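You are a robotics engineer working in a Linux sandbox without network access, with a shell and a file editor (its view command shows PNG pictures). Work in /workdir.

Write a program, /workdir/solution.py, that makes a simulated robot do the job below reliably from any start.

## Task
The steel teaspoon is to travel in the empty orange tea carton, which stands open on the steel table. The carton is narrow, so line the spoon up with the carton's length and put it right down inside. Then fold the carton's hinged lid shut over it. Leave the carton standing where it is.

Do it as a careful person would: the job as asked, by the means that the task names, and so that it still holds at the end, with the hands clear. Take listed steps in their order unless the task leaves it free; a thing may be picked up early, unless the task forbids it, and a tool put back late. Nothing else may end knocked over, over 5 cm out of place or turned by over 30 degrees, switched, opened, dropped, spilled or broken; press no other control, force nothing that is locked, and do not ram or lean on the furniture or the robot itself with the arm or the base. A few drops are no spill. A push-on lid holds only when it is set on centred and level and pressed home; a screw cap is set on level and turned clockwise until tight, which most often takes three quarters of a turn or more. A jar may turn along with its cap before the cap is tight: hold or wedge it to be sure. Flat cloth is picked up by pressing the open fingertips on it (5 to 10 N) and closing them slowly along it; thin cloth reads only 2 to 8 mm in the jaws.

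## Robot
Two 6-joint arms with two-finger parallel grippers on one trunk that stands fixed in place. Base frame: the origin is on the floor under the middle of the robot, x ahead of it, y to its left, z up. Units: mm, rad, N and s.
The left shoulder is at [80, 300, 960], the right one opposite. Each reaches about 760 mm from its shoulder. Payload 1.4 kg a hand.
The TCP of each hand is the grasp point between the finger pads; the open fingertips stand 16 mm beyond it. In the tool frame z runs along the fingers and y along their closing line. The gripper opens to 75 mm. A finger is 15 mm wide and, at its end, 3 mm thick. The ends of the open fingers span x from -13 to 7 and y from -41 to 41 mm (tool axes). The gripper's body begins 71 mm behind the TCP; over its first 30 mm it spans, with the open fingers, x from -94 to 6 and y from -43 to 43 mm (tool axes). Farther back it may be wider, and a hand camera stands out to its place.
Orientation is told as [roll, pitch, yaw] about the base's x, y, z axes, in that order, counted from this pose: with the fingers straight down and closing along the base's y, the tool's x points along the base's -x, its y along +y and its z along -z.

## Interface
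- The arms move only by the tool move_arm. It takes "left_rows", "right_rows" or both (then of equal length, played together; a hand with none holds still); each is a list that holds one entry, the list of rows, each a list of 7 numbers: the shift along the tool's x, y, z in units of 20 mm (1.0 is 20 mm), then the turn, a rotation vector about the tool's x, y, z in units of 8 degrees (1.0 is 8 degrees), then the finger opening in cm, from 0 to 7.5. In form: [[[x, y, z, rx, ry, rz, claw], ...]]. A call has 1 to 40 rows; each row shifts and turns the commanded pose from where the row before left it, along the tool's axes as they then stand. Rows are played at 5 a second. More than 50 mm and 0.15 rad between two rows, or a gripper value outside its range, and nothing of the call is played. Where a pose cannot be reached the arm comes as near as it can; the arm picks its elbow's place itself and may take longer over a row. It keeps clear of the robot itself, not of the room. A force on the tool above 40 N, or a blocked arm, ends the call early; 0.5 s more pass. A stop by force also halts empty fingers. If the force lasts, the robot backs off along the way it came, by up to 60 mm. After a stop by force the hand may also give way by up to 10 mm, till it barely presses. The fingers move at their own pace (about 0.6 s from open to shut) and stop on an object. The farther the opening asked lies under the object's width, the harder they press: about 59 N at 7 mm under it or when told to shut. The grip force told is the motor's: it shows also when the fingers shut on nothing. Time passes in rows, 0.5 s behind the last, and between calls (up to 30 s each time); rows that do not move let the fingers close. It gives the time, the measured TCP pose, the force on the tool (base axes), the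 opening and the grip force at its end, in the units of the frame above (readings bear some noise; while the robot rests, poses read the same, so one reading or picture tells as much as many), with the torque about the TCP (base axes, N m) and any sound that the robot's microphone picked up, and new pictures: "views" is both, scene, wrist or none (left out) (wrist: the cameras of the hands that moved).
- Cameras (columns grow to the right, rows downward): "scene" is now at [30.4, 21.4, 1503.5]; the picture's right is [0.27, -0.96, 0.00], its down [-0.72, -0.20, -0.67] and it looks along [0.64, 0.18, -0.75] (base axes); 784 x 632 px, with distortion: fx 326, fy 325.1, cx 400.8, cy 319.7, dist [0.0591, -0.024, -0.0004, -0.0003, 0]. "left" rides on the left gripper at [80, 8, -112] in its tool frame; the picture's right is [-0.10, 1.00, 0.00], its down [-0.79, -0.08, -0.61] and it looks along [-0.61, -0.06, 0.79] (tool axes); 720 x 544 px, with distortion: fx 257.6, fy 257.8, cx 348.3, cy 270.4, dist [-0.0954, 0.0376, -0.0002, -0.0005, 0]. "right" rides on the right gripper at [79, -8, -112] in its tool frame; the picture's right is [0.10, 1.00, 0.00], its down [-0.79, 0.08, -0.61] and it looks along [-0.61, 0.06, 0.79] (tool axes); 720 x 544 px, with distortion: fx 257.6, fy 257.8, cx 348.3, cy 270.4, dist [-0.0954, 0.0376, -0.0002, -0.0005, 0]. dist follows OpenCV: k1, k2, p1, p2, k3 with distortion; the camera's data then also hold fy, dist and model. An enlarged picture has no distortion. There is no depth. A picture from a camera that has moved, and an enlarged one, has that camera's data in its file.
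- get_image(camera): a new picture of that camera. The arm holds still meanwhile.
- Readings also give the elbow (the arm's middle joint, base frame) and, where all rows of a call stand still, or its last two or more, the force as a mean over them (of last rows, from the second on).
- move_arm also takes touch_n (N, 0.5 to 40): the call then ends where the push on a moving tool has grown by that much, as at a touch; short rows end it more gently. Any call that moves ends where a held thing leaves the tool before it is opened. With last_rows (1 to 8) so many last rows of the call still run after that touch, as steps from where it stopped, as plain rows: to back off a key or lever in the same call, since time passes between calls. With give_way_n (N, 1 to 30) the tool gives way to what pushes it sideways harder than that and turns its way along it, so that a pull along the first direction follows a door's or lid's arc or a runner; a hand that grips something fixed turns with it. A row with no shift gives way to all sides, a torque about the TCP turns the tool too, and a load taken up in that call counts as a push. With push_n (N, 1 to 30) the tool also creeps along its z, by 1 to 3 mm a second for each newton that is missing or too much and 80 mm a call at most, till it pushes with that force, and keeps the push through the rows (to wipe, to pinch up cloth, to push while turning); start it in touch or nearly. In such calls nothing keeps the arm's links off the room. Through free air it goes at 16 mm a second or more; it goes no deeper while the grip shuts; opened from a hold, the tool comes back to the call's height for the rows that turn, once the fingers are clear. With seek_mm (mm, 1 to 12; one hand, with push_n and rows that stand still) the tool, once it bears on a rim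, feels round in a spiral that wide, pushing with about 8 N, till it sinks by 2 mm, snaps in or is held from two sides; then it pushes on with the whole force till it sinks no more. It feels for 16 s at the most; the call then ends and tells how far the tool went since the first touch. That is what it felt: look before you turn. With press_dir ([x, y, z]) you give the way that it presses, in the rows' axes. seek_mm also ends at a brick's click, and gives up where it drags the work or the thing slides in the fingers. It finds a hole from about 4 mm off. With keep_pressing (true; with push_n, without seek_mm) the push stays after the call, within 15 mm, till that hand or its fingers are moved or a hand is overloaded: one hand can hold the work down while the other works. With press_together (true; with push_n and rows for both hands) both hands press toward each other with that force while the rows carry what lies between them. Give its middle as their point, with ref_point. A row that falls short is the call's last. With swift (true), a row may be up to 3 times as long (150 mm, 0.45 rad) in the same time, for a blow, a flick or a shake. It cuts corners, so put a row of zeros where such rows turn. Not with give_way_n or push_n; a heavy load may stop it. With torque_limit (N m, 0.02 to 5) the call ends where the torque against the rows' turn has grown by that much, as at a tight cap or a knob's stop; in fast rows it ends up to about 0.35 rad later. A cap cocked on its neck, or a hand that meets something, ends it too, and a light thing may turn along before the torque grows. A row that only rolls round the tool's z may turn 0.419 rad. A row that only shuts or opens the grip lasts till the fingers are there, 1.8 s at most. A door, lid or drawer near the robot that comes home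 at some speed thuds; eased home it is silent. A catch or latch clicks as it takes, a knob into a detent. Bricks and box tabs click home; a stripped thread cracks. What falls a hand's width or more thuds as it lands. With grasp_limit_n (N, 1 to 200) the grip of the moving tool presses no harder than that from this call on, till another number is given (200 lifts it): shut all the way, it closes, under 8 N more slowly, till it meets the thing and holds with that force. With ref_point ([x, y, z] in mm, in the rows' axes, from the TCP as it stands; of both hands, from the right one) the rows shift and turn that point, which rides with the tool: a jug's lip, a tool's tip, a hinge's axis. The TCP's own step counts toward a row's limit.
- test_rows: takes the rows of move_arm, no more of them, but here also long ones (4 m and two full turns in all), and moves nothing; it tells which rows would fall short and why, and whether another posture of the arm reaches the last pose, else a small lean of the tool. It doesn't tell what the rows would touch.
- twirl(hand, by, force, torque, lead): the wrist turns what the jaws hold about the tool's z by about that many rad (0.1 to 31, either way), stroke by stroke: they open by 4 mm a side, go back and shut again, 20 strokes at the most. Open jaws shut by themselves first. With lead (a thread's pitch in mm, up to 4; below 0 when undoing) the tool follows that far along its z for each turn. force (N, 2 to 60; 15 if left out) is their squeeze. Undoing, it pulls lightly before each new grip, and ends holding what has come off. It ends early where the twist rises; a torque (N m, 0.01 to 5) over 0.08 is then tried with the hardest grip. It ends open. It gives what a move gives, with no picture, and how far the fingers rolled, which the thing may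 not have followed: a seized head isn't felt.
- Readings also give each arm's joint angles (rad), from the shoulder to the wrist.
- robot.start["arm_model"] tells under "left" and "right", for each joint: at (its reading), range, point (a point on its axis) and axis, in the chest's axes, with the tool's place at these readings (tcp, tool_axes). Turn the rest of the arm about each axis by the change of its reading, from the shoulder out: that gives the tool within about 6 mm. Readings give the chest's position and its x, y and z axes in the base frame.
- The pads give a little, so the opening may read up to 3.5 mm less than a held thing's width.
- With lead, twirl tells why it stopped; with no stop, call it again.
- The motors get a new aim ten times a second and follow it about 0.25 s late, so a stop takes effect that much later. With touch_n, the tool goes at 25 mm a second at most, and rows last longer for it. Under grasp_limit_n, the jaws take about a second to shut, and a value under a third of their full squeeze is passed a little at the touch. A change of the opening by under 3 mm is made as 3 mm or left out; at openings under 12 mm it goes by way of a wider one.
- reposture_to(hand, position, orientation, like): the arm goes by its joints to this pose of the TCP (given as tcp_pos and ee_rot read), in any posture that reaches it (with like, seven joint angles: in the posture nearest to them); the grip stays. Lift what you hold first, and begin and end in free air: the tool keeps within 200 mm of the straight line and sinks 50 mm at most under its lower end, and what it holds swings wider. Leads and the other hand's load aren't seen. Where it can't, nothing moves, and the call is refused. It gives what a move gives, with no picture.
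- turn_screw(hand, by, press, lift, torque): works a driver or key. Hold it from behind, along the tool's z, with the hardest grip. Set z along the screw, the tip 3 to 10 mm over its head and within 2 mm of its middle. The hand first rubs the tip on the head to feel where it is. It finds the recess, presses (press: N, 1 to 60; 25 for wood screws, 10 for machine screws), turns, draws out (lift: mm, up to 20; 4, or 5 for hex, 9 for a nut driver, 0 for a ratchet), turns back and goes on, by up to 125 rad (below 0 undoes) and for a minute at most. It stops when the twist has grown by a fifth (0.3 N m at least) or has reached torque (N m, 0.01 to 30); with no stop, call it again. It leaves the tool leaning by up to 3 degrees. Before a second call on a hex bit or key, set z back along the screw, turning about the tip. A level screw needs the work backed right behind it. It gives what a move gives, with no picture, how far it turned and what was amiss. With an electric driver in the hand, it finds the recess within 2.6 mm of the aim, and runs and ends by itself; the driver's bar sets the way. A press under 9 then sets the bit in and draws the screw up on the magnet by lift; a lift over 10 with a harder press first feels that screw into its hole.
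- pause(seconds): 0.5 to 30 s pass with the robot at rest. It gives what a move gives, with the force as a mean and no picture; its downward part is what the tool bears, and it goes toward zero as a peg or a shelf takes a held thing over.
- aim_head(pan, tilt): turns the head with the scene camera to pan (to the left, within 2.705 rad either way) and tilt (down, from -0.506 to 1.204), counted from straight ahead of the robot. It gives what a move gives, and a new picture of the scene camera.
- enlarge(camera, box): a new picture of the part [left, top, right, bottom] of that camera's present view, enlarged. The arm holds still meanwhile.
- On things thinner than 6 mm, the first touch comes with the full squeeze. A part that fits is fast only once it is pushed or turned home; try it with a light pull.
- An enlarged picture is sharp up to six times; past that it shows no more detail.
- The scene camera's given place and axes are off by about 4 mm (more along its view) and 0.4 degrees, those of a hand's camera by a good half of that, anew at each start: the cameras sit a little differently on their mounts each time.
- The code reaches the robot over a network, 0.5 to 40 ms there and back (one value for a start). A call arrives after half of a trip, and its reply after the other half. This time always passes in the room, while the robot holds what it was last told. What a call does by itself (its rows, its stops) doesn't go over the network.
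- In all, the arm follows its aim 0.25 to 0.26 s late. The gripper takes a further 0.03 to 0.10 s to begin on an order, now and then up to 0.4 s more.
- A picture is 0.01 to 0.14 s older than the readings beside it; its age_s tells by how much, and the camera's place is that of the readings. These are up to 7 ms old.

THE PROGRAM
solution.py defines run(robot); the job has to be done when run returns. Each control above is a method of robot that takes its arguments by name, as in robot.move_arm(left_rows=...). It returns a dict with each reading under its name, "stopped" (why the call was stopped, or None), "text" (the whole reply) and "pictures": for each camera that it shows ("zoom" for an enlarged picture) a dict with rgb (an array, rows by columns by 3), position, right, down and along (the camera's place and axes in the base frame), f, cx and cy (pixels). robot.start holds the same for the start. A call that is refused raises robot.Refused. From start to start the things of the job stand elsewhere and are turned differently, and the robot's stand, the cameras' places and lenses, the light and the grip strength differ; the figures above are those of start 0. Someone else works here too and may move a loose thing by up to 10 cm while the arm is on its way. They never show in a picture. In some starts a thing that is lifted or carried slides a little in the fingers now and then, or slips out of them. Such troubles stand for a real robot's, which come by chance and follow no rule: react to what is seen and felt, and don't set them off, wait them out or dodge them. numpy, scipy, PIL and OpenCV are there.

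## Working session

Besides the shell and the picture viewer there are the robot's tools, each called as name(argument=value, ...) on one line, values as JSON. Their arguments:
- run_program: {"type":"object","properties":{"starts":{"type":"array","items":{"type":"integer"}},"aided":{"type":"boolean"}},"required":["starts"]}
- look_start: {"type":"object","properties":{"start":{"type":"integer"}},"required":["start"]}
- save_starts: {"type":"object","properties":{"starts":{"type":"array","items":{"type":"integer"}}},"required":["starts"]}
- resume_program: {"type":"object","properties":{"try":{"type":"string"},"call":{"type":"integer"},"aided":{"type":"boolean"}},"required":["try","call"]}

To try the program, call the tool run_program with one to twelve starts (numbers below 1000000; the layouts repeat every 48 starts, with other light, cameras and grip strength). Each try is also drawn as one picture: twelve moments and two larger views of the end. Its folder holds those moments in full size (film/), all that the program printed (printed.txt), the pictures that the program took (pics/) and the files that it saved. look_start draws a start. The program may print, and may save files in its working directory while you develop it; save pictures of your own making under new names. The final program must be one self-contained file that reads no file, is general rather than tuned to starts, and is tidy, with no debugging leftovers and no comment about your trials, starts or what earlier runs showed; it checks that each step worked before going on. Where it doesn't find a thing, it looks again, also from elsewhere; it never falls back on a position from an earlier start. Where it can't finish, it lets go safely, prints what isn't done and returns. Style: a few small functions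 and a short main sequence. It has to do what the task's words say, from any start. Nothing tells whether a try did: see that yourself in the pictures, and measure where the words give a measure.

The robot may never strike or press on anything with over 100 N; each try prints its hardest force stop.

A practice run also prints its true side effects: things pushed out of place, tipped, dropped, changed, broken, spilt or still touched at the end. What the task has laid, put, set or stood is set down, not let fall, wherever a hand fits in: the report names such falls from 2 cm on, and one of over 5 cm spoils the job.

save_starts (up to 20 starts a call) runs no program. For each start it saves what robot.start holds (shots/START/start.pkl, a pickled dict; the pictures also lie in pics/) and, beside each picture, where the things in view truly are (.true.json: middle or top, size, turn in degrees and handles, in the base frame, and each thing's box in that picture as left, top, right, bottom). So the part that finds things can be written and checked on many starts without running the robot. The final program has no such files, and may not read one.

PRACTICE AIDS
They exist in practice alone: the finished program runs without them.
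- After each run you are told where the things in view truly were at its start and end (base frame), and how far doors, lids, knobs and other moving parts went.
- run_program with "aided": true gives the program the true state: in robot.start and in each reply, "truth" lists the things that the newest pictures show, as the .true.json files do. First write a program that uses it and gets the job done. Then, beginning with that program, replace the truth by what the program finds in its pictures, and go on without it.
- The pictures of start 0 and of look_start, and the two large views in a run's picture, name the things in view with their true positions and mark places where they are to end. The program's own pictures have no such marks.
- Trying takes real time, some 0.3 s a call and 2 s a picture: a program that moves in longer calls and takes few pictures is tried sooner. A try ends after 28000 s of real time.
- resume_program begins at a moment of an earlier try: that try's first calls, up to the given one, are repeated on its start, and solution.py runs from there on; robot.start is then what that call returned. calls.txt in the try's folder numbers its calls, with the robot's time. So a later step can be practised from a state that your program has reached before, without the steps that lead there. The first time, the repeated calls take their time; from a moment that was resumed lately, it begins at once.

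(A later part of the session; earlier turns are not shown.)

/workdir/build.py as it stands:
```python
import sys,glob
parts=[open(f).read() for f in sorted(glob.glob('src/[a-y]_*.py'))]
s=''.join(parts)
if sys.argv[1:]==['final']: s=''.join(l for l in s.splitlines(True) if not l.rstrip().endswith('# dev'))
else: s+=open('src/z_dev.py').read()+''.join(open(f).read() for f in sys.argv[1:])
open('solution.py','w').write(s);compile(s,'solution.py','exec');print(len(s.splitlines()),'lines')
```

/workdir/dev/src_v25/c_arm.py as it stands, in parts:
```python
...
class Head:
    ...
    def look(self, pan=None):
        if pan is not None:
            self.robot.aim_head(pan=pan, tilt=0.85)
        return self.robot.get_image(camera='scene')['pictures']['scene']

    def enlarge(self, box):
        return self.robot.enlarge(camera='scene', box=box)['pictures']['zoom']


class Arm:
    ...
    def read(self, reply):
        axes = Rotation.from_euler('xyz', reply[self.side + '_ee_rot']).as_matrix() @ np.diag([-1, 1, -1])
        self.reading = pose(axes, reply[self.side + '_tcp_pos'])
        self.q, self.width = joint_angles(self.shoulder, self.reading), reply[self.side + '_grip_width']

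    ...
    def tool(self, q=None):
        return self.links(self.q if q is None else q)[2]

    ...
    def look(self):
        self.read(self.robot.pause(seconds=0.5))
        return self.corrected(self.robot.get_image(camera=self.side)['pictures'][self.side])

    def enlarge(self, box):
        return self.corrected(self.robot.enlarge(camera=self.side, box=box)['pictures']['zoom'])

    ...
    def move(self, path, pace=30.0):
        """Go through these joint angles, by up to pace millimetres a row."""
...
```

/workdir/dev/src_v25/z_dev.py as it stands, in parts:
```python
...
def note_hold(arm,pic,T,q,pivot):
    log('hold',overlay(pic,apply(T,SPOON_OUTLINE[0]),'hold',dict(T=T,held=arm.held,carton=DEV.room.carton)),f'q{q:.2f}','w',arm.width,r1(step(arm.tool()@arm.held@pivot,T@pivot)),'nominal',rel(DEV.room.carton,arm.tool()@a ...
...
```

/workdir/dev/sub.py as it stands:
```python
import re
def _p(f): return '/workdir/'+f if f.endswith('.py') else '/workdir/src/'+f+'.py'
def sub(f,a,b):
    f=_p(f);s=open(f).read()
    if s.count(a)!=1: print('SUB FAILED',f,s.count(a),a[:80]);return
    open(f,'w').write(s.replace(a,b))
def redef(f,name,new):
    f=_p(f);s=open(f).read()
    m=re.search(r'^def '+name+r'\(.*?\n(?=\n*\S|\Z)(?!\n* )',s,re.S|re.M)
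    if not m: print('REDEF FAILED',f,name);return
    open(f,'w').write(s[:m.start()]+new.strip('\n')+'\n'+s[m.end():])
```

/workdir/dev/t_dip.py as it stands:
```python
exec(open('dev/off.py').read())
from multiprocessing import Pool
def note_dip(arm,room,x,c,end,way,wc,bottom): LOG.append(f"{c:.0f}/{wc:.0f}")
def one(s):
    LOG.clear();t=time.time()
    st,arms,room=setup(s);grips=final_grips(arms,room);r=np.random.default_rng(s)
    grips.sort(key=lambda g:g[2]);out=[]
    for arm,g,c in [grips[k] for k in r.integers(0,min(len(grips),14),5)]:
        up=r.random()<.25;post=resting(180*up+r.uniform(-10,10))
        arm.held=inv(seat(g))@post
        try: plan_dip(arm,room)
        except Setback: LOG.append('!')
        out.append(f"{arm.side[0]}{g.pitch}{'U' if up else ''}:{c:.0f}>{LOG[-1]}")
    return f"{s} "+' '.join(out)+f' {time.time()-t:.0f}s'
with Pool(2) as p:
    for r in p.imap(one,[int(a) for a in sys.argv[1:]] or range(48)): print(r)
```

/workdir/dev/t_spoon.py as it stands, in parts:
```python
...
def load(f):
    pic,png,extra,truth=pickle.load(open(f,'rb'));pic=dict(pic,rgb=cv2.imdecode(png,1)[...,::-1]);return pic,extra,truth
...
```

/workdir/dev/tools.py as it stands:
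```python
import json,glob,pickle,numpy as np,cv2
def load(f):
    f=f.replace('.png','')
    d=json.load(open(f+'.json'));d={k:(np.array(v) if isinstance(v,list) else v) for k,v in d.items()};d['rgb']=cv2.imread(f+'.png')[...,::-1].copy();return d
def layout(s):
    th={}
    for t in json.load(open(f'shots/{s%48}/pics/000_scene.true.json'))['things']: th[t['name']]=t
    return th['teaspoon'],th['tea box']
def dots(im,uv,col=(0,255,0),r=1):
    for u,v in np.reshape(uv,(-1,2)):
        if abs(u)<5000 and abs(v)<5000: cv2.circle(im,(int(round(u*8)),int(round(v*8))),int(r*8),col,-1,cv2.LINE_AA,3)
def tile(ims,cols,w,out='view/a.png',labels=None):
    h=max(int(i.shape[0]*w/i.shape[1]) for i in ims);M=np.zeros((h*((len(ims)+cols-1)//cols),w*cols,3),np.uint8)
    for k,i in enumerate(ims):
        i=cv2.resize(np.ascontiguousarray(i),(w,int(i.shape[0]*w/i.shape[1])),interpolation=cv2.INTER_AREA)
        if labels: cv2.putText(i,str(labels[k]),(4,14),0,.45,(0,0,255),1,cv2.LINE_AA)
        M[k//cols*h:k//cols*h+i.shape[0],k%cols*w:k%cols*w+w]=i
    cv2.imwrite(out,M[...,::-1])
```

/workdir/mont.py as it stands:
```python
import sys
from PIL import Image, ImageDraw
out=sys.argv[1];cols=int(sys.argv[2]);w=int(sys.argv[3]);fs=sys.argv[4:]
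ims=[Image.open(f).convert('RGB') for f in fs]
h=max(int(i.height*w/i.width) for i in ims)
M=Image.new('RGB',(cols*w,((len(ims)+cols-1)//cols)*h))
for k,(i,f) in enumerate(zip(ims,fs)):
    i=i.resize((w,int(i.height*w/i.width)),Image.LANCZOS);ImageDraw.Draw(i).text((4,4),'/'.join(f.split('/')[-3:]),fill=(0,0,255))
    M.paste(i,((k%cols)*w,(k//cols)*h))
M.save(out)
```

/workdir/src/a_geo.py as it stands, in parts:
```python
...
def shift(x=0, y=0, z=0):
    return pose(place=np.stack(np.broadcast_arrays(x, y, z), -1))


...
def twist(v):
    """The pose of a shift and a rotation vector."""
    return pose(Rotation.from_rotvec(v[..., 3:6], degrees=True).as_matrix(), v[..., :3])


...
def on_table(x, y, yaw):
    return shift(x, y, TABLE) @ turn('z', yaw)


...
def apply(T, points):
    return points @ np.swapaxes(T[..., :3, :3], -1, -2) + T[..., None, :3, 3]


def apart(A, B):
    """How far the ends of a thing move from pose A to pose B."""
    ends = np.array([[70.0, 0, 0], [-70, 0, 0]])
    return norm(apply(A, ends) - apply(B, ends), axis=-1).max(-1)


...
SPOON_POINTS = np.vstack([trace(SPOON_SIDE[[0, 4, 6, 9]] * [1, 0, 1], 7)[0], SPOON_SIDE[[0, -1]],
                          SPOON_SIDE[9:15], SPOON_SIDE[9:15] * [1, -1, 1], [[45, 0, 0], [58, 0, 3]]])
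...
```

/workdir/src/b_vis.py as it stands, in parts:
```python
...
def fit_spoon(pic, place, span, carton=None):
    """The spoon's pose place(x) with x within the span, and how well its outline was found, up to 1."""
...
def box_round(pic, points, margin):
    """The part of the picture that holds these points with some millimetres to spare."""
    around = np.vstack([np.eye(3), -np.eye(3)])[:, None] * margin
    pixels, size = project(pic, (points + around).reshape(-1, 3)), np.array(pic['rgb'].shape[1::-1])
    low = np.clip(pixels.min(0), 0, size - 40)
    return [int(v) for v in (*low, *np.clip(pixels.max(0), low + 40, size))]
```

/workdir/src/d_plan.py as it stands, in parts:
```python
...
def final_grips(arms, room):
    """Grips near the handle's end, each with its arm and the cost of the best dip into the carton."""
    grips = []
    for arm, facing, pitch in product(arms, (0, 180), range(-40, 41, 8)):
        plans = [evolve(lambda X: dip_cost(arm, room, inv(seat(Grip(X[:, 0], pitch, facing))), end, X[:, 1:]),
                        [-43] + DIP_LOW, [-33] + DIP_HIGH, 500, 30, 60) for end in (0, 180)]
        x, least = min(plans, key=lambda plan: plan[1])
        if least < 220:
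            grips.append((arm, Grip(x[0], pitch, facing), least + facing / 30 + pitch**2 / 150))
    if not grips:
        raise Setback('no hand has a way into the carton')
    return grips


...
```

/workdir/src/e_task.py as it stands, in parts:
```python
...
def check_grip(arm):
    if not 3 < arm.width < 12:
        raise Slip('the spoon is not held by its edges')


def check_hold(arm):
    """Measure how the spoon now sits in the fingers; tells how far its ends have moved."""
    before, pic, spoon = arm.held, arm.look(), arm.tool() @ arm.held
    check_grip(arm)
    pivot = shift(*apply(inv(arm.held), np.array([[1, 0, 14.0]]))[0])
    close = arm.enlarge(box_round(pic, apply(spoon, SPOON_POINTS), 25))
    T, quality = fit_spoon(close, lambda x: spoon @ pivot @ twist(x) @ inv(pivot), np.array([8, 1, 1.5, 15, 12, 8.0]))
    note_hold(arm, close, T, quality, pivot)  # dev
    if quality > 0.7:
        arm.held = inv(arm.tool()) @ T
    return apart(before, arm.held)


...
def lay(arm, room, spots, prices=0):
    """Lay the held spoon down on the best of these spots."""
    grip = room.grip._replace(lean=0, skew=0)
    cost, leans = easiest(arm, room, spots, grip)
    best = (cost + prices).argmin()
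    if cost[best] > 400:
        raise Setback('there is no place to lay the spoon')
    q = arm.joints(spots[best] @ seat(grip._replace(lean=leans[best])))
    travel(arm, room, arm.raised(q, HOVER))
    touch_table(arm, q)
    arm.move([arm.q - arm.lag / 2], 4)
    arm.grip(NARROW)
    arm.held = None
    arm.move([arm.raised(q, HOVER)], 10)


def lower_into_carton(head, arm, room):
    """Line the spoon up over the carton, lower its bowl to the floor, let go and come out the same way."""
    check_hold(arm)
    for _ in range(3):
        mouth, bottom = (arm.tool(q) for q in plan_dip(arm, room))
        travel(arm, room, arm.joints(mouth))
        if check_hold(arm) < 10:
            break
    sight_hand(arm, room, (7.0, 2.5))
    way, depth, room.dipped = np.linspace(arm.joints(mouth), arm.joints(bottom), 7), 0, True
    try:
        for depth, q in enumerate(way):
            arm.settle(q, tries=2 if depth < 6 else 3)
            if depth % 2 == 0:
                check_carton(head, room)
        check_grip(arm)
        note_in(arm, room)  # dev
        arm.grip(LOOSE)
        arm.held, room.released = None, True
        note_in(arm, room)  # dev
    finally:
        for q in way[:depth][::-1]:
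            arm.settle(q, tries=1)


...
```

```bash
cd /workdir && cat > dev/t_hold2.py <<'EOF'
exec(open('dev/off.py').read())
import glob
from multiprocessing import Pool
cv2.setNumThreads(1)
def tp(t): return on_table(*t['centre'][:2],t['yaw'])
def one(f):
    meta,png,extra,truth=pickle.load(open(f,'rb'));pic=dict(meta,rgb=cv2.imdecode(png,1)[...,::-1].copy())
    t=truth['teaspoon'];held=extra['held'];spoon=pic['tool']@held;pivot=shift(*apply(inv(held),np.array([[1,0,14.0]]))[0])
    T,q=fit_spoon(pic,lambda x: spoon@pivot@twist(x)@inv(pivot),np.array([8,1,1.5,15,12,8.0]))
    c=(extra['carton']@inv(tp(truth['tea box']))@np.r_[t['centre'],1])[:3]
    def e(T): return np.round((T@[0,0,7,1])[:3]-c,0).tolist()
    return q,f"{f[5:-9]} q{q:.2f} moved {apart(spoon,T):.0f} nom {e(spoon)} fit {e(T)}"
with Pool(2) as p: print('\n'.join(r[1] for r in sorted(p.map(one,sorted(glob.glob('runs/02[234]_start*/d*_hold.pkl'))))))
EOF
python dev/t_hold2.py; python dev/t_dip.py 42 17 21 8 13 0
```

```text
024_start38/d31 q0.00 moved 26 nom [3.0, -4.0, 22.0] fit [6.0, -9.0, 33.0]
024_start46/d12 q0.00 moved 0 nom [0.0, -2.0, 1.0] fit [0.0, -2.0, 1.0]
024_start46/d13 q0.00 moved 0 nom [2.0, 0.0, -1.0] fit [2.0, 0.0, -1.0]
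024_start38/d45 q0.28 moved 17 nom [-10.0, 16.0, 2.0] fit [-5.0, 20.0, -4.0]
024_start42/d50 q0.36 moved 26 nom [6.0, -1.0, -3.0] fit [16.0, 1.0, 2.0]
024_start38/d44 q0.45 moved 16 nom [7.0, -6.0, 22.0] fit [18.0, -9.0, 24.0]
023_start11/d42 q0.63 moved 2 nom [2.0, 5.0, 2.0] fit [2.0, 4.0, 1.0]
023_start41/d27 q0.67 moved 11 nom [1.0, -7.0, 7.0] fit [-3.0, -2.0, 3.0]
022_start24/d20 q0.67 moved 2 nom [-7.0, -1.0, -2.0] fit [-6.0, -0.0, -3.0]
024_start38/d21 q0.69 moved 23 nom [11.0, -5.0, 17.0] fit [3.0, -4.0, 7.0]
022_start8/d29 q0.71 moved 1 nom [-8.0, 3.0, -5.0] fit [-8.0, 2.0, -4.0]
024_start42/d48 q0.71 moved 3 nom [2.0, 3.0, 1.0] fit [4.0, 2.0, 1.0]
023_start11/d36 q0.71 moved 4 nom [-2.0, 3.0, -1.0] fit [-2.0, -0.0, -1.0]
023_start41/d28 q0.71 moved 8 nom [-3.0, 3.0, -0.0] fit [-2.0, 1.0, 4.0]
022_start39/d57 q0.71 moved 2 nom [-4.0, 3.0, 1.0] fit [-2.0, 1.0, 1.0]
023_start33/d43 q0.72 moved 6 nom [-3.0, 2.0, -3.0] fit [-5.0, 1.0, -2.0]
023_start33/d42 q0.72 moved 6 nom [-4.0, -2.0, 1.0] fit [-3.0, -2.0, 2.0]
023_start17/d17 q0.73 moved 4 nom [1.0, 1.0, -1.0] fit [-1.0, 3.0, -3.0]
022_start39/d63 q0.73 moved 6 nom [6.0, -2.0, -3.0] fit [6.0, -4.0, -2.0]
024_start42/d49 q0.74 moved 21 nom [-1.0, 4.0, -1.0] fit [6.0, -1.0, -2.0]
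022_start17/d49 q0.74 moved 1 nom [0.0, 1.0, 3.0] fit [-1.0, 0.0, 3.0]
023_start33/d22 q0.74 moved 2 nom [-3.0, 0.0, -2.0] fit [-2.0, -1.0, -2.0]
023_start39/d59 q0.74 moved 16 nom [2.0, -2.0, -1.0] fit [6.0, 5.0, -3.0]
022_start39/d62 q0.75 moved 5 nom [3.0, -0.0, 1.0] fit [3.0, -2.0, -2.0]
022_start22/d29 q0.75 moved 2 nom [1.0, -0.0, -1.0] fit [1.0, -1.0, -2.0]
023_start33/d16 q0.75 moved 2 nom [-2.0, 1.0, -1.0] fit [-2.0, 2.0, -2.0]
023_start39/d58 q0.76 moved 13 nom [-3.0, -2.0, -1.0] fit [1.0, 3.0, -2.0]
023_start11/d41 q0.76 moved 2 nom [-0.0, 3.0, -1.0] fit [-1.0, 2.0, -1.0]
022_start13/d27 q0.76 moved 4 nom [1.0, -3.0, 5.0] fit [0.0, -3.0, 3.0]
022_start24/d21 q0.76 moved 2 nom [-2.0, -3.0, 1.0] fit [-2.0, -3.0, -0.0]
024_start25/d16 q0.77 moved 10 nom [-1.0, -3.0, 1.0] fit [-2.0, -7.0, -4.0]
023_start39/d60 q0.77 moved 5 nom [7.0, 5.0, -3.0] fit [6.0, 4.0, -3.0]
023_start11/d17 q0.77 moved 4 nom [2.0, -2.0, 1.0] fit [0.0, -3.0, 0.0]
023_start33/d21 q0.77 moved 3 nom [-2.0, 1.0, -1.0] fit [-3.0, 2.0, -1.0]
023_start17/d16 q0.78 moved 12 nom [-4.0, -3.0, 6.0] fit [-4.0, -2.0, -0.0]
022_start17/d51 q0.78 moved 2 nom [1.0, 1.0, -1.0] fit [1.0, 0.0, -1.0]
023_start47/d26 q0.78 moved 2 nom [1.0, 1.0, -2.0] fit [2.0, 1.0, -2.0]
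024_start4/d16 q0.78 moved 3 nom [0.0, -4.0, -2.0] fit [1.0, -4.0, -4.0]
024_start38/d26 q0.78 moved 5 nom [11.0, -6.0, 6.0] fit [6.0, -4.0, 5.0]
022_start22/d28 q0.78 moved 1 nom [-6.0, -2.0, 2.0] fit [-5.0, -1.0, 1.0]
022_start13/d28 q0.79 moved 3 nom [2.0, 1.0, 2.0] fit [2.0, 0.0, 0.0]
024_start45/d16 q0.79 moved 2 nom [-3.0, -0.0, -2.0] fit [-2.0, -1.0, -1.0]
022_start39/d44 q0.79 moved 4 nom [1.0, -1.0, 1.0] fit [1.0, -1.0, -0.0]
023_start47/d27 q0.79 moved 2 nom [-1.0, 2.0, -3.0] fit [-0.0, 3.0, -2.0]
022_start8/d30 q0.80 moved 2 nom [-2.0, 1.0, -1.0] fit [-1.0, 2.0, -1.0]
022_start17/d50 q0.80 moved 21 nom [-8.0, 5.0, 3.0] fit [1.0, 2.0, -1.0]
024_start45/d17 q0.81 moved 2 nom [0.0, -7.0, -3.0] fit [0.0, -5.0, -2.0]
023_start39/d57 q0.81 moved 3 nom [2.0, 1.0, -1.0] fit [0.0, -0.0, -3.0]
024_start4/d17 q0.81 moved 2 nom [-0.0, -4.0, -2.0] fit [-1.0, -3.0, -3.0]
023_start39/d52 q0.81 moved 17 nom [-2.0, 0.0, -1.0] fit [1.0, 0.0, -10.0]
024_start25/d17 q0.82 moved 4 nom [4.0, -5.0, -2.0] fit [2.0, -2.0, -2.0]
42 r8:186>184/1 r24:203>196/4 l24:199>194/5 l16:194>188/3 l16:194>189/4 17s
17 l32:85>75/3 l40:110>98/2 l16:58>56/5 l16U:58>58/4 l24:69>65/3 18s
21 l32U:89>73/3 l-40:199>163/3 l40U:107>89/4 r8:198>193/2 r16:198>196/6 18s
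8 l0:131>119/53 r32:90>82/6 r24:67>63/3 l40:142>154/36 r0:59>58/5 19s
13 r-24:63>59/3 r-24:63>59/3 r16U:61>53/3 r16:61>54/3 r8:51>51/3 18s
0 l-16U:148>149/2 l16:135>130/24 l8:123>126/6 r32:97>89/19 r0U:108>62/7 17s
```

```bash
cd /workdir && grep -v ' mv ' runs/024_start38/log.txt | grep -v 'new orange\|touch\|sight' | cut -c1-210 | sed -n 8,70p; python mont.py view/a.png 3 520 runs/024_start38/o21_hold.jpg runs/024_start38/o31_hold.jpg runs/024_start38/o44_hold.jpg runs/024_start38/o45_hold.jpg runs/024_start42/o50_hold.jpg runs/024_start46/o12_hold.jpg
```

```text
[54] STOP stopped in row 8 (left hand): the held thing left the tool; the commanded pose is now the measured one
[54] ! the spoon slipped
[57] carton o13 q0.87 lid 105.0 [473.7, 325.5, 908.7] [1.1, 3.5, 4.7, 0.0, 0.0, -0.1]
[59] spoon head o14 q0.76 [0.76, 0.6] [577.1, -5.5] err [5.0, -4.0, 0.0] yaw 0.1 tilt est 16 true 18
[59] (dir 58 best 38 n1501) 
[59] PICK 58 l f180 s-57 p-40 l13 k0
[64] spoon wrist o16 q0.86 [0.86] [583.8, -8.5] err [11.7, -7.0, 4.6] yaw 0.1 tilt est 15 true 18
[64] ease 20 lean 12
[78] width 0.0
[78] ! the spoon was not caught
[81] carton o17 q0.85 lid 105.0 [473.7, 325.5, 908.6] [1.1, 3.5, 4.6, 0.0, 0.0, -0.1]
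[83] spoon head o18 q0.82 [0.82, 0.52] [580.8, -3.8] err [6.3, -3.1, 0.0] yaw 0.1 tilt est 2 true 0
[83] (dir 63 best 38 n1501) 
[83] PICK 63 l f180 s-57 p-40 l-9 k0
[88] spoon wrist o20 q0.84 [0.84] [586.6, -6.7] err [12.0, -6.1, 5.3] yaw -0.0 tilt est 2 true 0
[88] ease 45 lean -9
[98] width 8.0
[101] hold o21 q0.94 w 8.0 [-2.9, -0.2, -0.0, 1.5, 10.0, 0.3] nominal err [10.8, -5.3, 17.1] yaw 1.2 tilt est 6 true 6 | fit err [8.1, -5.2, 7.0] yaw 0.9 tilt est 6 true 6
[101] DIP 57/10
[101] 0 [63.0, -12.0, -1.0, 67.0, -5.0, 0.0] clear [6.0, 9.0, 10.0, 11.0, 13.0, 16.0, 17.0]
[102] STOP stopped in row 7 (left hand): the held thing left the tool; the commanded pose is now the measured one
[102] ! the spoon slipped
[105] carton o22 q0.85 lid 105.0 [473.7, 325.5, 908.7] [1.1, 3.5, 4.7, 0.0, 0.0, -0.1]
[107] spoon head o23 q0.90 [0.9, 0.6] [497.2, 3.5] err [4.6, -3.5, -0.0] yaw 0.2 tilt est 2 true 5
[107] (dir 49 best 38 n1501) 
[107] PICK 49 l f180 s-56 p-24 l2 k0
[112] spoon wrist o25 q0.86 [0.86] [503.2, 1.5] err [10.6, -5.5, 3.2] yaw 0.2 tilt est 2 true 5
[112] ease 20 lean 2
[122] width 8.0
[125] hold o26 q1.00 w 8.0 [-4.7, -0.1, -2.0, -1.5, -1.0, 1.5] nominal err [11.0, -6.2, 6.2] yaw -1.8 tilt est 6 true 5 | fit err [6.7, -4.0, 4.7] yaw -0.3 tilt est 7 true 5
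[125] DIP 44/12
[125] 0 [46.0, -5.0, 4.0, 63.0, -4.0, 0.0] clear [6.0, 7.0, 10.0, 10.0, 12.0, 16.0, 17.0]
[126] STOP stopped in row 3 (left hand): the held thing left the tool; the commanded pose is now the measured one
[126] ! the spoon slipped
[129] carton o27 q0.84 lid 105.0 [473.7, 325.4, 908.7] [1.0, 3.6, 4.7, 0.0, 0.0, -0.1]
[131] spoon head o28 q0.84 [0.84, 0.61] [481.1, 4.7] err [4.4, -3.3, 0.0] yaw 0.5 tilt est 3 true 5
[131] (dir 58 best 38 n1501) 
[131] PICK 58 l f180 s-58 p-16 l2 k0
[136] spoon wrist o30 q0.90 [0.9] [481.2, 4.3] err [4.5, -3.7, 6.0] yaw 0.5 tilt est 2 true 5
[136] ease 20 lean 2
[145] width 8.4
[148] hold o31 q0.00 w 8.4 [7.7, -1.0, -1.4, 9.1, -11.9, -2.3] nominal err [3.2, -4.4, 21.9] yaw -0.3 tilt est 6 true 11 | fit err [7.4, -9.3, 32.2] yaw -3.4 tilt est 19 true 11
[148] DIP 51/13
[148] 0 [43.0, -7.0, 4.0, 62.0, -6.0, 5.0] clear [7.0, 7.0, 9.0, 10.0, 12.0, 16.0, 17.0]
[149] STOP stopped in row 8 (left hand): the held thing left the tool; the commanded pose is now the measured one
[149] ! the spoon slipped
[152] carton o32 q0.86 lid 105.0 [473.7, 325.5, 908.7] [1.1, 3.5, 4.7, 0.0, 0.0, -0.1]
[154] spoon head o33 q0.86 [0.86, 0.63] [432.4, -4.7] err [3.5, -2.8, 0.0] yaw 0.0 tilt est 15 true 13
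[154] (dir 54 best 38 n1501) 
[154] PICK 54 l f180 s-47 p-32 l-12 k0
[159] spoon wrist o35 q0.90 [0.9] [435.5, -6.4] err [6.5, -4.3, 4.6] yaw 0.0 tilt est 16 true 13
[159] ease 20 lean -13
[173] width 0.4
[173] ! the spoon was not caught
[176] carton o36 q0.86 lid 105.0 [473.7, 325.4, 908.7] [1.0, 3.5, 4.7, 0.0, 0.0, -0.1]
[178] spoon head o37 q0.85 [0.85, 0.65] [434.8, -4.5] err [3.9, -2.6, -0.0] yaw -0.2 tilt est 14 true 13
[178] (dir 66 best 38 n1501) [394.0, -31.0]
[178] STAGE 61 l f180 s1 p-24 l0 k0
[183] spoon wrist o39 q0.90 [0.9] [440.0, -5.0] err [9.1, -3.0, 2.6] yaw -0.2 tilt est 15 true 13
[183] ease 20 lean 0
[193] STOP stopped in row 8 (left hand): the held thing left the tool; the commanded pose is now the measured one
[193] ! the spoon slipped
[196] carton o40 q0.87 lid 105.0 [473.7, 325.5, 908.7] [1.1, 3.5, 4.7, 0.0, 0.0, -0.1]
```

View /workdir/view/a.png

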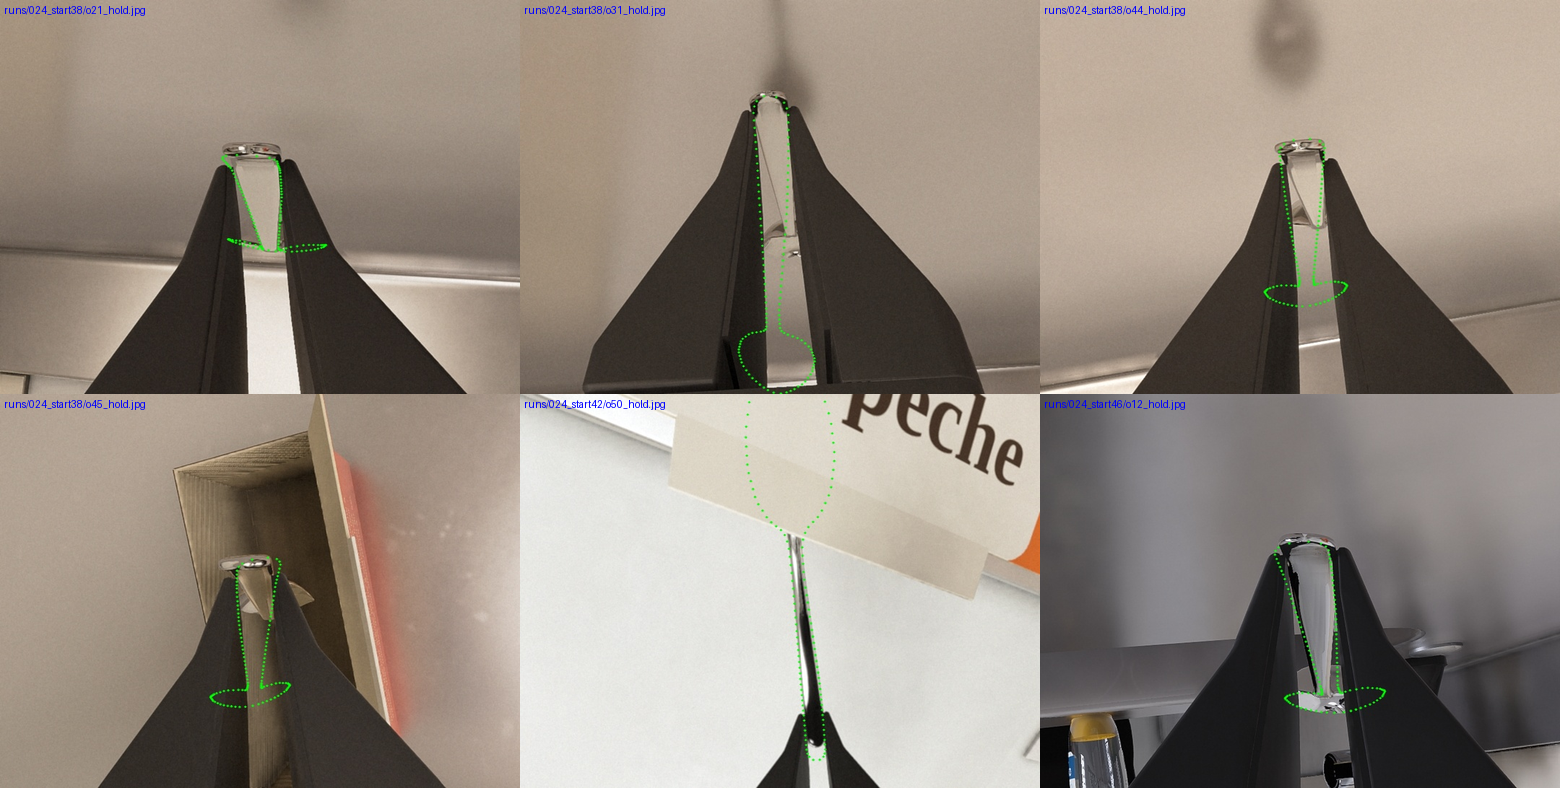

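```bash
cd /workdir && cat > /tmp/e.py <<'EOF'
exec(open('dev/sub.py').read())
sub('e_task',"arm.move([arm.q - arm.lag / 2], 4)","arm.move([arm.q], 4)")
sub('d_plan',"least + facing / 30 + pitch**2 / 150))","least + facing / 8 + pitch**2 / 150))")
redef('e_task','check_hold','''
def check_hold(arm, room):
    """Measure how the spoon now sits in the fingers; tells how far its ends have moved."""
    def place(x):
        return spoon @ pivot @ twist(x) @ inv(pivot)

    before, pic, spoon = arm.held, arm.look(), arm.tool() @ arm.held
    check_grip(arm)
    pivot = shift(*apply(inv(arm.held), np.array([[1, 0, 14.0]]))[0])
    close = arm.enlarge(box_round(pic, apply(spoon, SPOON_POINTS), 25))
    T, quality = fit_spoon(close, place, np.array([8, 1, 1.5, 15, 14, 8.0]), room.carton)
    note_hold(arm, close, T, quality, pivot)  # dev
    if quality > 0.6:
        arm.held = inv(arm.tool()) @ T
    return apart(before, arm.held)
''')
sub('e_task',"    check_hold(arm)\n","    check_hold(arm, room)\n")
sub('e_task',"if check_hold(arm) < 10","if check_hold(arm, room) < 10")
EOF
python /tmp/e.py; python build.py; timeout 560 python dev/t_top.py 2 5 6 7 8 9 10 11 12 13 15 17 21 24 42 41 39
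```

```text
1352 lines
2 43 (dir 43 1st 43 best 43 n1501) r f0 s-42 p-8 l0.0 k0 13s
5 77 (dir 284 1st 40 best 40 n1501) r f0 s1 p48 l0 k0 -> [459. -39.] 13s
6 60 (dir 60 1st 53 best 53 n1501) r f0 s-43 p-8 l0.0 k0 13s
7 63 (dir 119 1st 40 best 40 n1501) r f180 s1 p-8 l0 k0 -> [439. -40.] 12s
8 149 (dir inf 1st 95 best 56 n1501) r f180 s-26 p-48 l7 k0 -> [ 599. -151.] 11s
9 57 (dir 57 1st 48 best 48 n1501) r f0 s-33 p-8 l0.0 k0 12s
10 75 (dir 224 1st 50 best 50 n1501) r f180 s1 p-40 l0 k0 -> [ 577. -200.] 12s
11 96 (dir inf 1st 52 best 52 n1501) r f180 s-42 p-48 l7 k0 -> [454.  97.] 11s
12 69 (dir 118 1st 43 best 43 n1501) r f180 s1 p-48 l0 k0 -> [ 563. -195.] 13s
13 327 (dir inf 1st 55 best 46 n1501) r f180 s1 p-48 l-35 k-45 -> [ 586. -198.] 11s
15 72 (dir 100 1st 44 best 44 n1501) r f0 s1 p40 l0 k0 -> [378. -62.] 12s
17 87 (dir inf 1st 58 best 58 n1501) r f180 s1 p-32 l0 k0 -> [487.  40.] 11s
21 82 (dir 197 1st 57 best 57 n1501) r f0 s1 p8 l0 k0 -> [387. -10.] 11s
24 158 (dir inf 1st 45 best 45 n1501) r f0 s12 p48 l-14 k15 -> [454. 196.] 12s
42 186 (dir 186 1st 182 best 182 n1501) r f0 s-42 p16 l0.0 k0 10s
41 115 (dir inf 1st 86 best 52 n1501) r f180 s1 p-48 l0 k0 -> [597. -74.] 12s
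39 288 (dir inf 1st 49 best 49 n1501) r f180 s-56 p-48 l-14 k0 -> [525. 216.] 13s
```

run_program(starts=[2,5,6,7,9,10], aided=true)

```text
start 2: the program ran to its end; ended at 173 s after 120 calls; force stops 0; side effects: none; picture: runs/026_start2/film.png
truly, at the start (base frame, mm): teaspoon middle [508.0, -265.0, 911.0], turned 79.0 degrees; tea box middle [545.0, -66.0, 954.0], turned -167.0 degrees; tea box lid middle [553.0, -102.0, 1036.0], turned to 105.0 degrees (shut 0.0, open 105.0); red jar lid middle [598.0, 217.0, 907.0], turned -90.0 degrees; can opener head middle [295.0, 643.0, 917.0], slid to -0.0 (shut 0.0, open 100.0)
truly, at the end (base frame, mm): teaspoon middle [549.0, -73.0, 915.0], turned -177.0 degrees; tea box middle [546.0, -66.0, 954.0], turned -166.0 degrees; tea box lid middle [545.0, -63.0, 1005.0], turned to -0.0 degrees (shut 0.0, open 105.0); red jar lid middle [598.0, 217.0, 907.0], turned -90.0 degrees; can opener crank middle [203.0, 643.0, 1017.0], turned to 0.0 degrees (shut 0.0, open 360.0); silver drive wheel middle [320.0, 643.0, 953.0], turned to 0.0 degrees (shut 0.0, open 360.0); can opener head middle [295.0, 643.0, 917.0], slid to -0.0 (shut 0.0, open 100.0)
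truly, parts that move: tea box lid turns from 0 (shut) to 105 (open) degrees: 105 at the start, -0 to 105 on the way, -0 at the end; can opener head slides from 0 (shut) to 100 (open) mm: -0 at the start, -0 to -0 on the way, -0 at the end; can opener crank turns from 0 (shut) to 360 (open) degrees: 0 at the start, 0 to 0 on the way, 0 at the end; silver drive wheel turns from 0 (shut) to 360 (open) degrees: 0 at the start, 0 to 0 on the way, 0 at the end
PICK 47 r f0 s-43 p0 l0 k0 | DIP 41/7 | in [-1.0, 8.0, 11.0] 13 | FOLD r 5 | DONE lid 0.0 | cpu 28 calls 120

start 5: the program ran to its end; ended at 747 s after 463 calls; force stops 0; side effects: teaspoon on the floor; picture: runs/026_start5/film.png
truly, at the start (base frame, mm): teaspoon middle [575.0, -11.0, 911.0], turned -110.0 degrees; tea box middle [534.0, 211.0, 954.0], turned -128.0 degrees; tea box lid middle [563.0, 188.0, 1036.0], turned to 105.0 degrees (shut 0.0, open 105.0); can opener head middle [345.0, 643.0, 917.0], slid to -0.0 (shut 0.0, open 100.0); red jar lid middle [648.0, 466.0, 907.0], turned -90.0 degrees
truly, at the end (base frame, mm): teaspoon middle [528.0, 412.0, 5.0], turned -167.0 degrees; tea box middle [534.0, 211.0, 954.0], turned -128.0 degrees; tea box lid middle [563.0, 188.0, 1036.0], turned to 105.0 degrees (shut 0.0, open 105.0); can opener crank middle [253.0, 643.0, 1017.0], turned to 0.0 degrees (shut 0.0, open 360.0); can opener head middle [345.0, 643.0, 917.0], slid to -0.0 (shut 0.0, open 100.0)
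truly, parts that move: tea box lid turns from 0 (shut) to 105 (open) degrees: 105 at the start, 105 to 105 on the way, 105 at the end; can opener head slides from 0 (shut) to 100 (open) mm: -0 at the start, -0 to -0 on the way, -0 at the end; can opener crank turns from 0 (shut) to 360 (open) degrees: 0 at the start, 0 to 0 on the way, 0 at the end; silver drive wheel turns from 0 (shut) to 360 (open) degrees: 0 at the start, 0 to 0 on the way, 0 at the end
Not done: the spoon is not in the carton, nor the lid shut.
ICK 49 l f0 s-38 p-24 l7 k0 | ! the spoon slipped | STAGE 68 l f180 s1 p-40 l0 k0 | ! the spoon slipped | STAGE 68 l f180 s-10 p-32 l0 k0 | PICK 44 l f0 s-38 p-24 l0 k0 | DIP 44/5 | ! the spoon is not held by its edges | ! the carton was not found | ! the carton was not found | ! the carton was not found | ! the carton was not found | ! the carton was not found | ! the spoon slipped | PICK 46 l f0 s-43 p-32 l0 k0 | ! the spoon is not where it was | STAGE 67 l f180 s1 p-8 l0 k0 | ! the spoon is not where it was | PICK 46 l f0 s-43 p-32 l0 k0 | ! the spoon is not where it was | cpu 209 calls 463

start 6: the program ran to its end; ended at 190 s after 134 calls; force stops 0; side effects: none; picture: runs/026_start6/film.png
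truly, at the start (base frame, mm): teaspoon middle [435.0, -253.0, 911.0], turned 61.0 degrees; tea box middle [510.0, -16.0, 954.0], turned 90.0 degrees; tea box lid middle [473.0, -15.0, 1036.0], turned to 105.0 degrees (shut 0.0, open 105.0); red jar lid middle [598.0, 287.0, 907.0], turned -90.0 degrees; can opener head middle [295.0, 643.0, 917.0], slid to -0.0 (shut 0.0, open 100.0)
truly, at the end (base frame, mm): teaspoon middle [522.0, -11.0, 915.0], turned -99.0 degrees; tea box middle [510.0, -13.0, 954.0], turned 90.0 degrees; tea box lid middle [513.0, -12.0, 1005.0], turned to -0.0 degrees (shut 0.0, open 105.0); red jar lid middle [598.0, 287.0, 907.0], turned -90.0 degrees; can opener head middle [295.0, 643.0, 917.0], slid to -0.0 (shut 0.0, open 100.0)
truly, parts that move: tea box lid turns from 0 (shut) to 105 (open) degrees: 105 at the start, -0 to 105 on the way, -0 at the end; can opener head slides from 0 (shut) to 100 (open) mm: -0 at the start, -0 to -0 on the way, -0 at the end; silver drive wheel turns from 0 (shut) to 360 (open) degrees: 0 at the start, 0 to 0 on the way, 0 at the end; can opener crank turns from 0 (shut) to 360 (open) degrees: 0 at the start, 0 to 0 on the way, 0 at the end
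PICK 58 r f0 s-43 p-8 l0 k0 | DIP 58/6 | DIP 59/7 | in [2.0, -11.0, 11.0] 13 | FOLD r 0 | DONE lid 1.5 | cpu 35 calls 134

start 7: the program ran to its end; ended at 223 s after 151 calls; force stops 0; side effects: none; picture: runs/026_start7/film.png
truly, at the start (base frame, mm): teaspoon middle [383.0, -135.0, 911.0], turned 59.0 degrees; tea box middle [436.0, 138.0, 954.0], turned -108.0 degrees; tea box lid middle [471.0, 126.0, 1036.0], turned to 105.0 degrees (shut 0.0, open 105.0); red jar lid middle [363.0, 450.0, 907.0], turned -90.0 degrees; can opener head middle [245.0, 693.0, 917.0], slid to -0.0 (shut 0.0, open 100.0)
truly, at the end (base frame, mm): teaspoon middle [435.0, 132.0, 915.0], turned 79.0 degrees; tea box middle [431.0, 137.0, 954.0], turned -111.0 degrees; tea box lid middle [428.0, 137.0, 1005.0], turned to -0.0 degrees (shut 0.0, open 105.0); red jar lid middle [363.0, 450.0, 907.0], turned -90.0 degrees
truly, parts that move: tea box lid turns from 0 (shut) to 105 (open) degrees: 105 at the start, -0 to 105 on the way, -0 at the end; can opener head slides from 0 (shut) to 100 (open) mm: -0 at the start, -0 to -0 on the way, -0 at the end
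STAGE 62 r f180 s1 p0 l0 k0 | PICK 41 l f0 s-43 p-16 l0 k0 | DIP 38/5 | in [3.0, 5.0, 11.0] 18 | FOLD r 10 | DONE lid 0.0 | cpu 36 calls 151

start 9: the program ran to its end; ended at 373 s after 251 calls; force stops 0; side effects: none; picture: runs/026_start9/film.png
truly, at the start (base frame, mm): teaspoon middle [542.0, -137.0, 911.0], turned 84.0 degrees; tea box middle [593.0, 121.0, 954.0], turned -124.0 degrees; tea box lid middle [624.0, 100.0, 1036.0], turned to 105.0 degrees (shut 0.0, open 105.0); can opener head middle [345.0, 543.0, 917.0], slid to -0.0 (shut 0.0, open 100.0); red jar lid middle [648.0, 391.0, 907.0], turned -90.0 degrees
truly, at the end (base frame, mm): tea box middle [584.0, 102.0, 954.0], turned -125.0 degrees; tea box lid middle [582.0, 103.0, 1005.0], turned to -0.0 degrees (shut 0.0, open 105.0); can opener crank middle [253.0, 543.0, 1017.0], turned to 0.0 degrees (shut 0.0, open 360.0); can opener head middle [345.0, 543.0, 917.0], slid to -0.0 (shut 0.0, open 100.0); red jar lid middle [648.0, 391.0, 907.0], turned -90.0 degrees
truly, parts that move: tea box lid turns from 0 (shut) to 105 (open) degrees: 105 at the start, -0 to 105 on the way, -0 at the end; can opener head slides from 0 (shut) to 100 (open) mm: -0 at the start, -0 to -0 on the way, -0 at the end; can opener crank turns from 0 (shut) to 360 (open) degrees: 0 at the start, 0 to 0 on the way, 0 at the end; silver drive wheel turns from 0 (shut) to 360 (open) degrees: 0 at the start, 0 to 0 on the way, 0 at the end; silver roller arm slides from 0 (shut) to 3 (open) mm: -0 at the start, -0 to -0 on the way, -0 at the end; silver roller turns from 0 (shut) to 360 (open) degrees: 0 at the start, 0 to 0 on the way, 0 at the end
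PICK 59 r f0 s-40 p8 l-7 k0 | ! the spoon is not held by its edges | PICK 56 r f0 s-41 p0 l0 k0 | DIP 54/4 | ! the carton has been moved | PICK 50 r f0 s-43 p0 l0 k0 | DIP 52/4 | in [-4.0, 4.0, 11.0] 0 | FOLD r 9 | FOLD l 0 | DONE lid 0.0 | cpu 58 calls 251

start 10: the program ran to its end; ended at 268 s after 184 calls; force stops 0; side effects: none; picture: runs/026_start10/film.png
truly, at the start (base frame, mm): teaspoon middle [630.0, -180.0, 911.0], turned 34.0 degrees; tea box middle [538.0, 52.0, 954.0], turned 59.0 degrees; tea box lid middle [506.0, 71.0, 1036.0], turned to 105.0 degrees (shut 0.0, open 105.0); can opener head middle [345.0, 543.0, 917.0], slid to -0.0 (shut 0.0, open 100.0); red jar lid middle [563.0, 300.0, 907.0], turned -90.0 degrees
truly, at the end (base frame, mm): tea box middle [539.0, 53.0, 954.0], turned 59.0 degrees; tea box lid middle [542.0, 52.0, 1005.0], turned to -0.0 degrees (shut 0.0, open 105.0); can opener head middle [345.0, 543.0, 917.0], slid to -0.0 (shut 0.0, open 100.0); red jar lid middle [563.0, 300.0, 907.0], turned -90.0 degrees
truly, parts that move: tea box lid turns from 0 (shut) to 105 (open) degrees: 105 at the start, -0 to 105 on the way, -0 at the end; can opener head slides from 0 (shut) to 100 (open) mm: -0 at the start, -0 to -0 on the way, -0 at the end; can opener crank turns from 0 (shut) to 360 (open) degrees: 0 at the start, 0 to 0 on the way, 0 at the end; silver drive wheel turns from 0 (shut) to 360 (open) degrees: 0 at the start, 0 to 0 on the way, 0 at the end
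STAGE 73 r f180 s1 p-40 l0 k0 | STAGE 70 r f180 s1 p-24 l0 k0 | PICK 47 r f0 s-41 p8 l0 k0 | DIP 48/6 | in [4.0, 3.0, 11.0] 13 | FOLD l 0 | DONE lid 0.0 | cpu 43 calls 184
```

```bash
cd /workdir && grep -v ' mv ' runs/026_start5/log.txt | grep -v 'new orange\|touch' | cut -c1-190 | sed -n 9,110p
```

```text
[34] spoon head o09 q0.78 [0.78, 0.35, 0.47, 0.37] [572.7, -15.6] err [0.3, 1.0, 0.0] yaw 0.4 tilt est 4 true 0
[34] (dir 291 best 39 n1501) [493.0, -79.0]
[34] STAGE 72 r f0 s1 p48 l0 k0
[39] spoon wrist o11 q0.72 [0.72] [571.0, -15.9] err [-1.6, 0.8, -0.4] yaw 0.7 tilt est 2 true 0
[39] ease 20 lean 0
[49] width 5.5
[63] carton o12 q1.00 lid 105.0 [537.9, 207.4, 897.6] [0.4, 5.3, -6.4, 0.0, 0.0, -0.2]
[65] spoon head o13 q0.76 [0.76, 0.46, 0.44, 0.37] [492.2, -76.8] err [1.0, 1.5, -0.0] yaw -0.3 tilt est 4 true 0
[65] (dir 45 best 39 n1501) 
[65] PICK 45 l f0 s-43 p-16 l7 k0
[70] spoon wrist o15 q0.75 [0.75] [490.3, -83.4] err [-0.8, -5.1, 1.7] yaw -0.4 tilt est 4 true 0
[70] ease 22 lean 7
[81] STOP stopped in row 8 (left hand): the held thing left the tool; the commanded pose is now the measured one
[81] ! the spoon slipped
[94] carton o16 q1.00 lid 105.0 [537.9, 207.4, 897.6] [0.4, 5.3, -6.4, 0.0, 0.0, -0.2]
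[96] spoon head o17 q0.68 [0.68, 0.62, 0.46, 0.53] [492.7, -70.7] err [-0.3, 1.2, -0.0] yaw 0.8 tilt est 11 true 18
[96] (dir 64 best 39 n1501) 
[96] PICK 64 l f0 s-43 p-16 l7 k0
[101] spoon wrist o19 q0.79 [0.79] [492.3, -77.5] err [-1.2, -5.4, 0.6] yaw 0.2 tilt est 16 true 18
[101] ease 42 lean 7
[111] width 7.2
[114] hold o20 q0.74 w 7.2 [-2.7, -0.2, -0.0, -5.9, 1.0, 0.5] nominal err [-1.0, -6.2, 2.4] yaw -0.7 tilt est 22 true 19 | fit err [0.3, -3.8, 1.8] yaw 0.1 tilt est 16 true 19
[114] DIP 47/8
[114] 180 [49.0, 12.0, -18.0, 65.0, 8.0, 0.0] clear [6.0, 7.0, 10.0, 12.0, 14.0, 18.0, 26.0]
[115] STOP stopped in row 3 (left hand): the held thing left the tool; the commanded pose is now the measured one
[115] ! the spoon slipped
[118] carton o21 q1.00 lid 105.0 [537.9, 207.4, 897.6] [0.4, 5.3, -6.4, 0.0, 0.0, -0.2]
[120] spoon head o22 q0.83 [0.56, 0.83, 0.48, 0.61] [541.3, -45.9] err [-1.1, 2.1, -0.2] yaw -1.0 tilt est 176 true 176
[120] (dir 114 best 44 n1501) [466.0, -74.0]
[120] STAGE 75 r f0 s1 p40 l0 k0
[125] spoon wrist o24 q0.71 [0.71] [540.1, -47.2] err [-2.6, 0.9, -1.8] yaw 0.0 tilt est 176 true 176
[125] ease 20 lean 0
[135] width 5.5
[149] carton o25 q1.00 lid 105.0 [537.9, 207.4, 897.6] [0.4, 5.3, -6.4, 0.0, 0.0, -0.2]
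[151] spoon head o26 q0.80 [0.56, 0.8, 0.46, 0.56] [465.4, -73.9] err [0.1, 2.7, -0.3] yaw -0.2 tilt est 176 true 176
[151] (dir 50 best 44 n1501) 
[151] PICK 50 l f0 s-43 p-8 l7 k0
[156] spoon wrist o28 q0.81 [0.81] [464.8, -81.0] err [-0.9, -4.2, 1.7] yaw 0.5 tilt est 176 true 176
[156] ease 20 lean 7
[166] STOP stopped in row 8 (left hand): the held thing left the tool; the commanded pose is now the measured one
[166] ! the spoon slipped
[169] carton o29 q1.00 lid 105.0 [538.0, 207.4, 897.6] [0.4, 5.3, -6.4, 0.0, 0.0, -0.2]
[171] spoon head o30 q0.82 [0.57, 0.82, 0.45, 0.56] [472.7, -69.6] err [0.4, 2.1, -0.2] yaw -0.5 tilt est 176 true 176
[171] (dir 71 best 44 n1501) [454.0, -65.0]
[171] STAGE 66 r f0 s1 p16 l0 k0
[176] spoon wrist o32 q0.74 [0.74] [470.3, -71.5] err [-2.2, 0.3, -2.0] yaw 0.3 tilt est 176 true 176
[176] ease 20 lean 0
[186] width 5.5
[199] carton o33 q1.00 lid 105.0 [537.9, 207.4, 897.6] [0.4, 5.3, -6.4, 0.0, 0.0, -0.2]
[201] spoon head o34 q0.77 [0.6, 0.77, 0.52, 0.61] [454.7, -63.3] err [0.3, 2.4, -0.2] yaw -1.0 tilt est 176 true 176
[201] (dir 45 best 44 n1501) 
[201] PICK 45 l f0 s-43 p-8 l0 k0
[206] spoon wrist o36 q0.81 [0.81] [454.3, -70.3] err [-0.5, -4.6, 1.4] yaw -0.3 tilt est 176 true 176
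[206] ease inf lean 0
[206] ! the spoon lies beyond this grip
[209] carton o37 q1.00 lid 105.0 [538.0, 207.4, 897.6] [0.4, 5.3, -6.4, 0.0, 0.0, -0.2]
[211] spoon head o38 q0.77 [0.59, 0.77, 0.47, 0.63] [454.7, -63.3] err [0.3, 2.4, -0.2] yaw -1.0 tilt est 176 true 176
[211] (dir 49 best 44 n1501) 
[211] PICK 49 l f0 s-38 p-24 l7 k0
[216] spoon wrist o40 q0.83 [0.83] [455.1, -67.5] err [0.3, -1.8, 2.3] yaw -0.1 tilt est 176 true 176
[216] ease 20 lean 7
[225] STOP stopped in row 8 (left hand): the held thing left the tool; the commanded pose is now the measured one
[225] ! the spoon slipped
[228] carton o41 q1.00 lid 105.0 [537.9, 207.4, 897.6] [0.4, 5.3, -6.4, 0.0, 0.0, -0.2]
[230] spoon head o42 q0.77 [0.77, 0.47, 0.51, 0.42] [532.4, -28.9] err [1.3, 1.7, -0.0] yaw -0.5 tilt est 16 true 13
[230] (dir 84 best 44 n1501) [508.0, 9.0]
[230] STAGE 68 l f180 s1 p-40 l0 k0
[235] spoon wrist o44 q0.73 [0.73] [530.4, -30.3] err [-0.9, 0.1, 2.6] yaw -0.4 tilt est 14 true 13
[235] ease 20 lean 0
[245] STOP stopped in row 7 (left hand): the held thing left the tool; the commanded pose is now the measured one
[245] ! the spoon slipped
[248] carton o45 q1.00 lid 105.0 [538.0, 207.4, 897.6] [0.4, 5.3, -6.4, 0.0, 0.0, -0.2]
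[250] spoon head o46 q0.72 [0.72, 0.55, 0.43, 0.45] [529.5, -24.9] err [1.5, 0.6, 0.0] yaw -0.1 tilt est 1 true 5
[250] (dir 86 best 44 n1501) [488.0, 5.0]
[250] STAGE 68 l f180 s-10 p-32 l0 k0
[255] spoon wrist o48 q0.67 [0.67] [526.8, -28.5] err [-1.2, -3.0, 2.0] yaw -0.0 tilt est 2 true 5
[255] ease 20 lean 0
[265] width 5.5
[278] carton o49 q1.00 lid 105.0 [537.9, 207.4, 897.6] [0.4, 5.3, -6.4, 0.0, 0.0, -0.2]
[280] spoon head o50 q0.64 [0.64, 0.4, 0.49, 0.47] [490.4, 10.2] err [-0.4, 2.3, -0.0] yaw 0.2 tilt est 4 true 18
[280] (dir 44 best 44 n1501) 
[280] PICK 44 l f0 s-38 p-24 l0 k0
[285] spoon wrist o52 q0.70 [0.7] [491.2, 7.0] err [0.7, -1.7, -2.8] yaw 0.3 tilt est 10 true 18
[285] ease 20 lean 0
[294] width 7.0
[297] hold o53 q0.74 w 7.0 [-1.6, 1.3, 0.0, 4.7, 1.9, 2.3] nominal err [2.8, -2.5, 2.5] yaw -2.5 tilt est 5 true 13 | fit err [0.4, -0.7, 1.6] yaw 0.1 tilt est 9 true 13
[297] DIP 44/5
[297] 0 [45.0, 1.0, 30.0, 66.0, 3.0, 1.0] clear [7.0, 10.0, 11.0, 12.0, 14.0, 19.0, 30.0]
[300] ! the spoon is not held by its edges
[304] carton o54 q0.22 lid 105.0 [532.3, 208.2, 901.8] [3.3, 0.4, -2.2, 0.0, 0.0, -2.2]
[305] carton o55 q0.24 lid 105.0 [467.0, 164.6, 914.4] [77.9, -24.2, 10.4, 0.0, 0.0, -11.8]
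[308] carton o56 q0.22 lid 105.0 [534.7, 206.1, 901.1] [3.4, 3.6, -2.9, 0.0, 0.0, -0.3]
[309] carton o57 q0.20 lid 105.0 [537.7, 72.7, 893.6] [106.7, 88.1, -10.4, 0.0, 0.0, 143.9]
[312] carton o58 q0.21 lid 105.0 [534.9, 205.4, 900.2] [3.8, 4.2, -3.8, 0.0, 0.0, 0.1]
[313] carton o59 q0.25 lid 105.0 [536.4, 115.8, 894.9] [73.6, 60.5, -9.1, 0.0, 0.0, 151.9]
[316] carton o60 q0.26 lid 105.0 [534.6, 207.3, 900.8] [2.5, 2.8, -3.2, 0.0, 0.0, -0.2]
[317] carton o61 q0.27 lid 105.0 [476.5, 63.5, 914.4] [151.6, 45.5, 10.4, 0.0, 0.0, -69.0]
[317] ! the carton was not found
[321] carton o62 q0.20 lid 105.0 [534.4, 207.2, 901.1] [2.7, 2.6, -2.9, 0.0, 0.0, -0.3]
[322] carton o63 q0.29 lid 105.0 [506.4, 72.3, 910.6] [126.3, 63.6, 6.6, 0.0, 0.0, -66.1]
[325] carton o64 q0.19 lid 105.0 [530.4, 204.6, 903.0] [7.2, 1.1, -1.0, 0.0, 0.0, -0.2]
[326] carton o65 q0.20 lid 105.0 [529.2, 109.6, 894.4] [82.9, 58.7, -9.6, 0.0, 0.0, 145.3]
```

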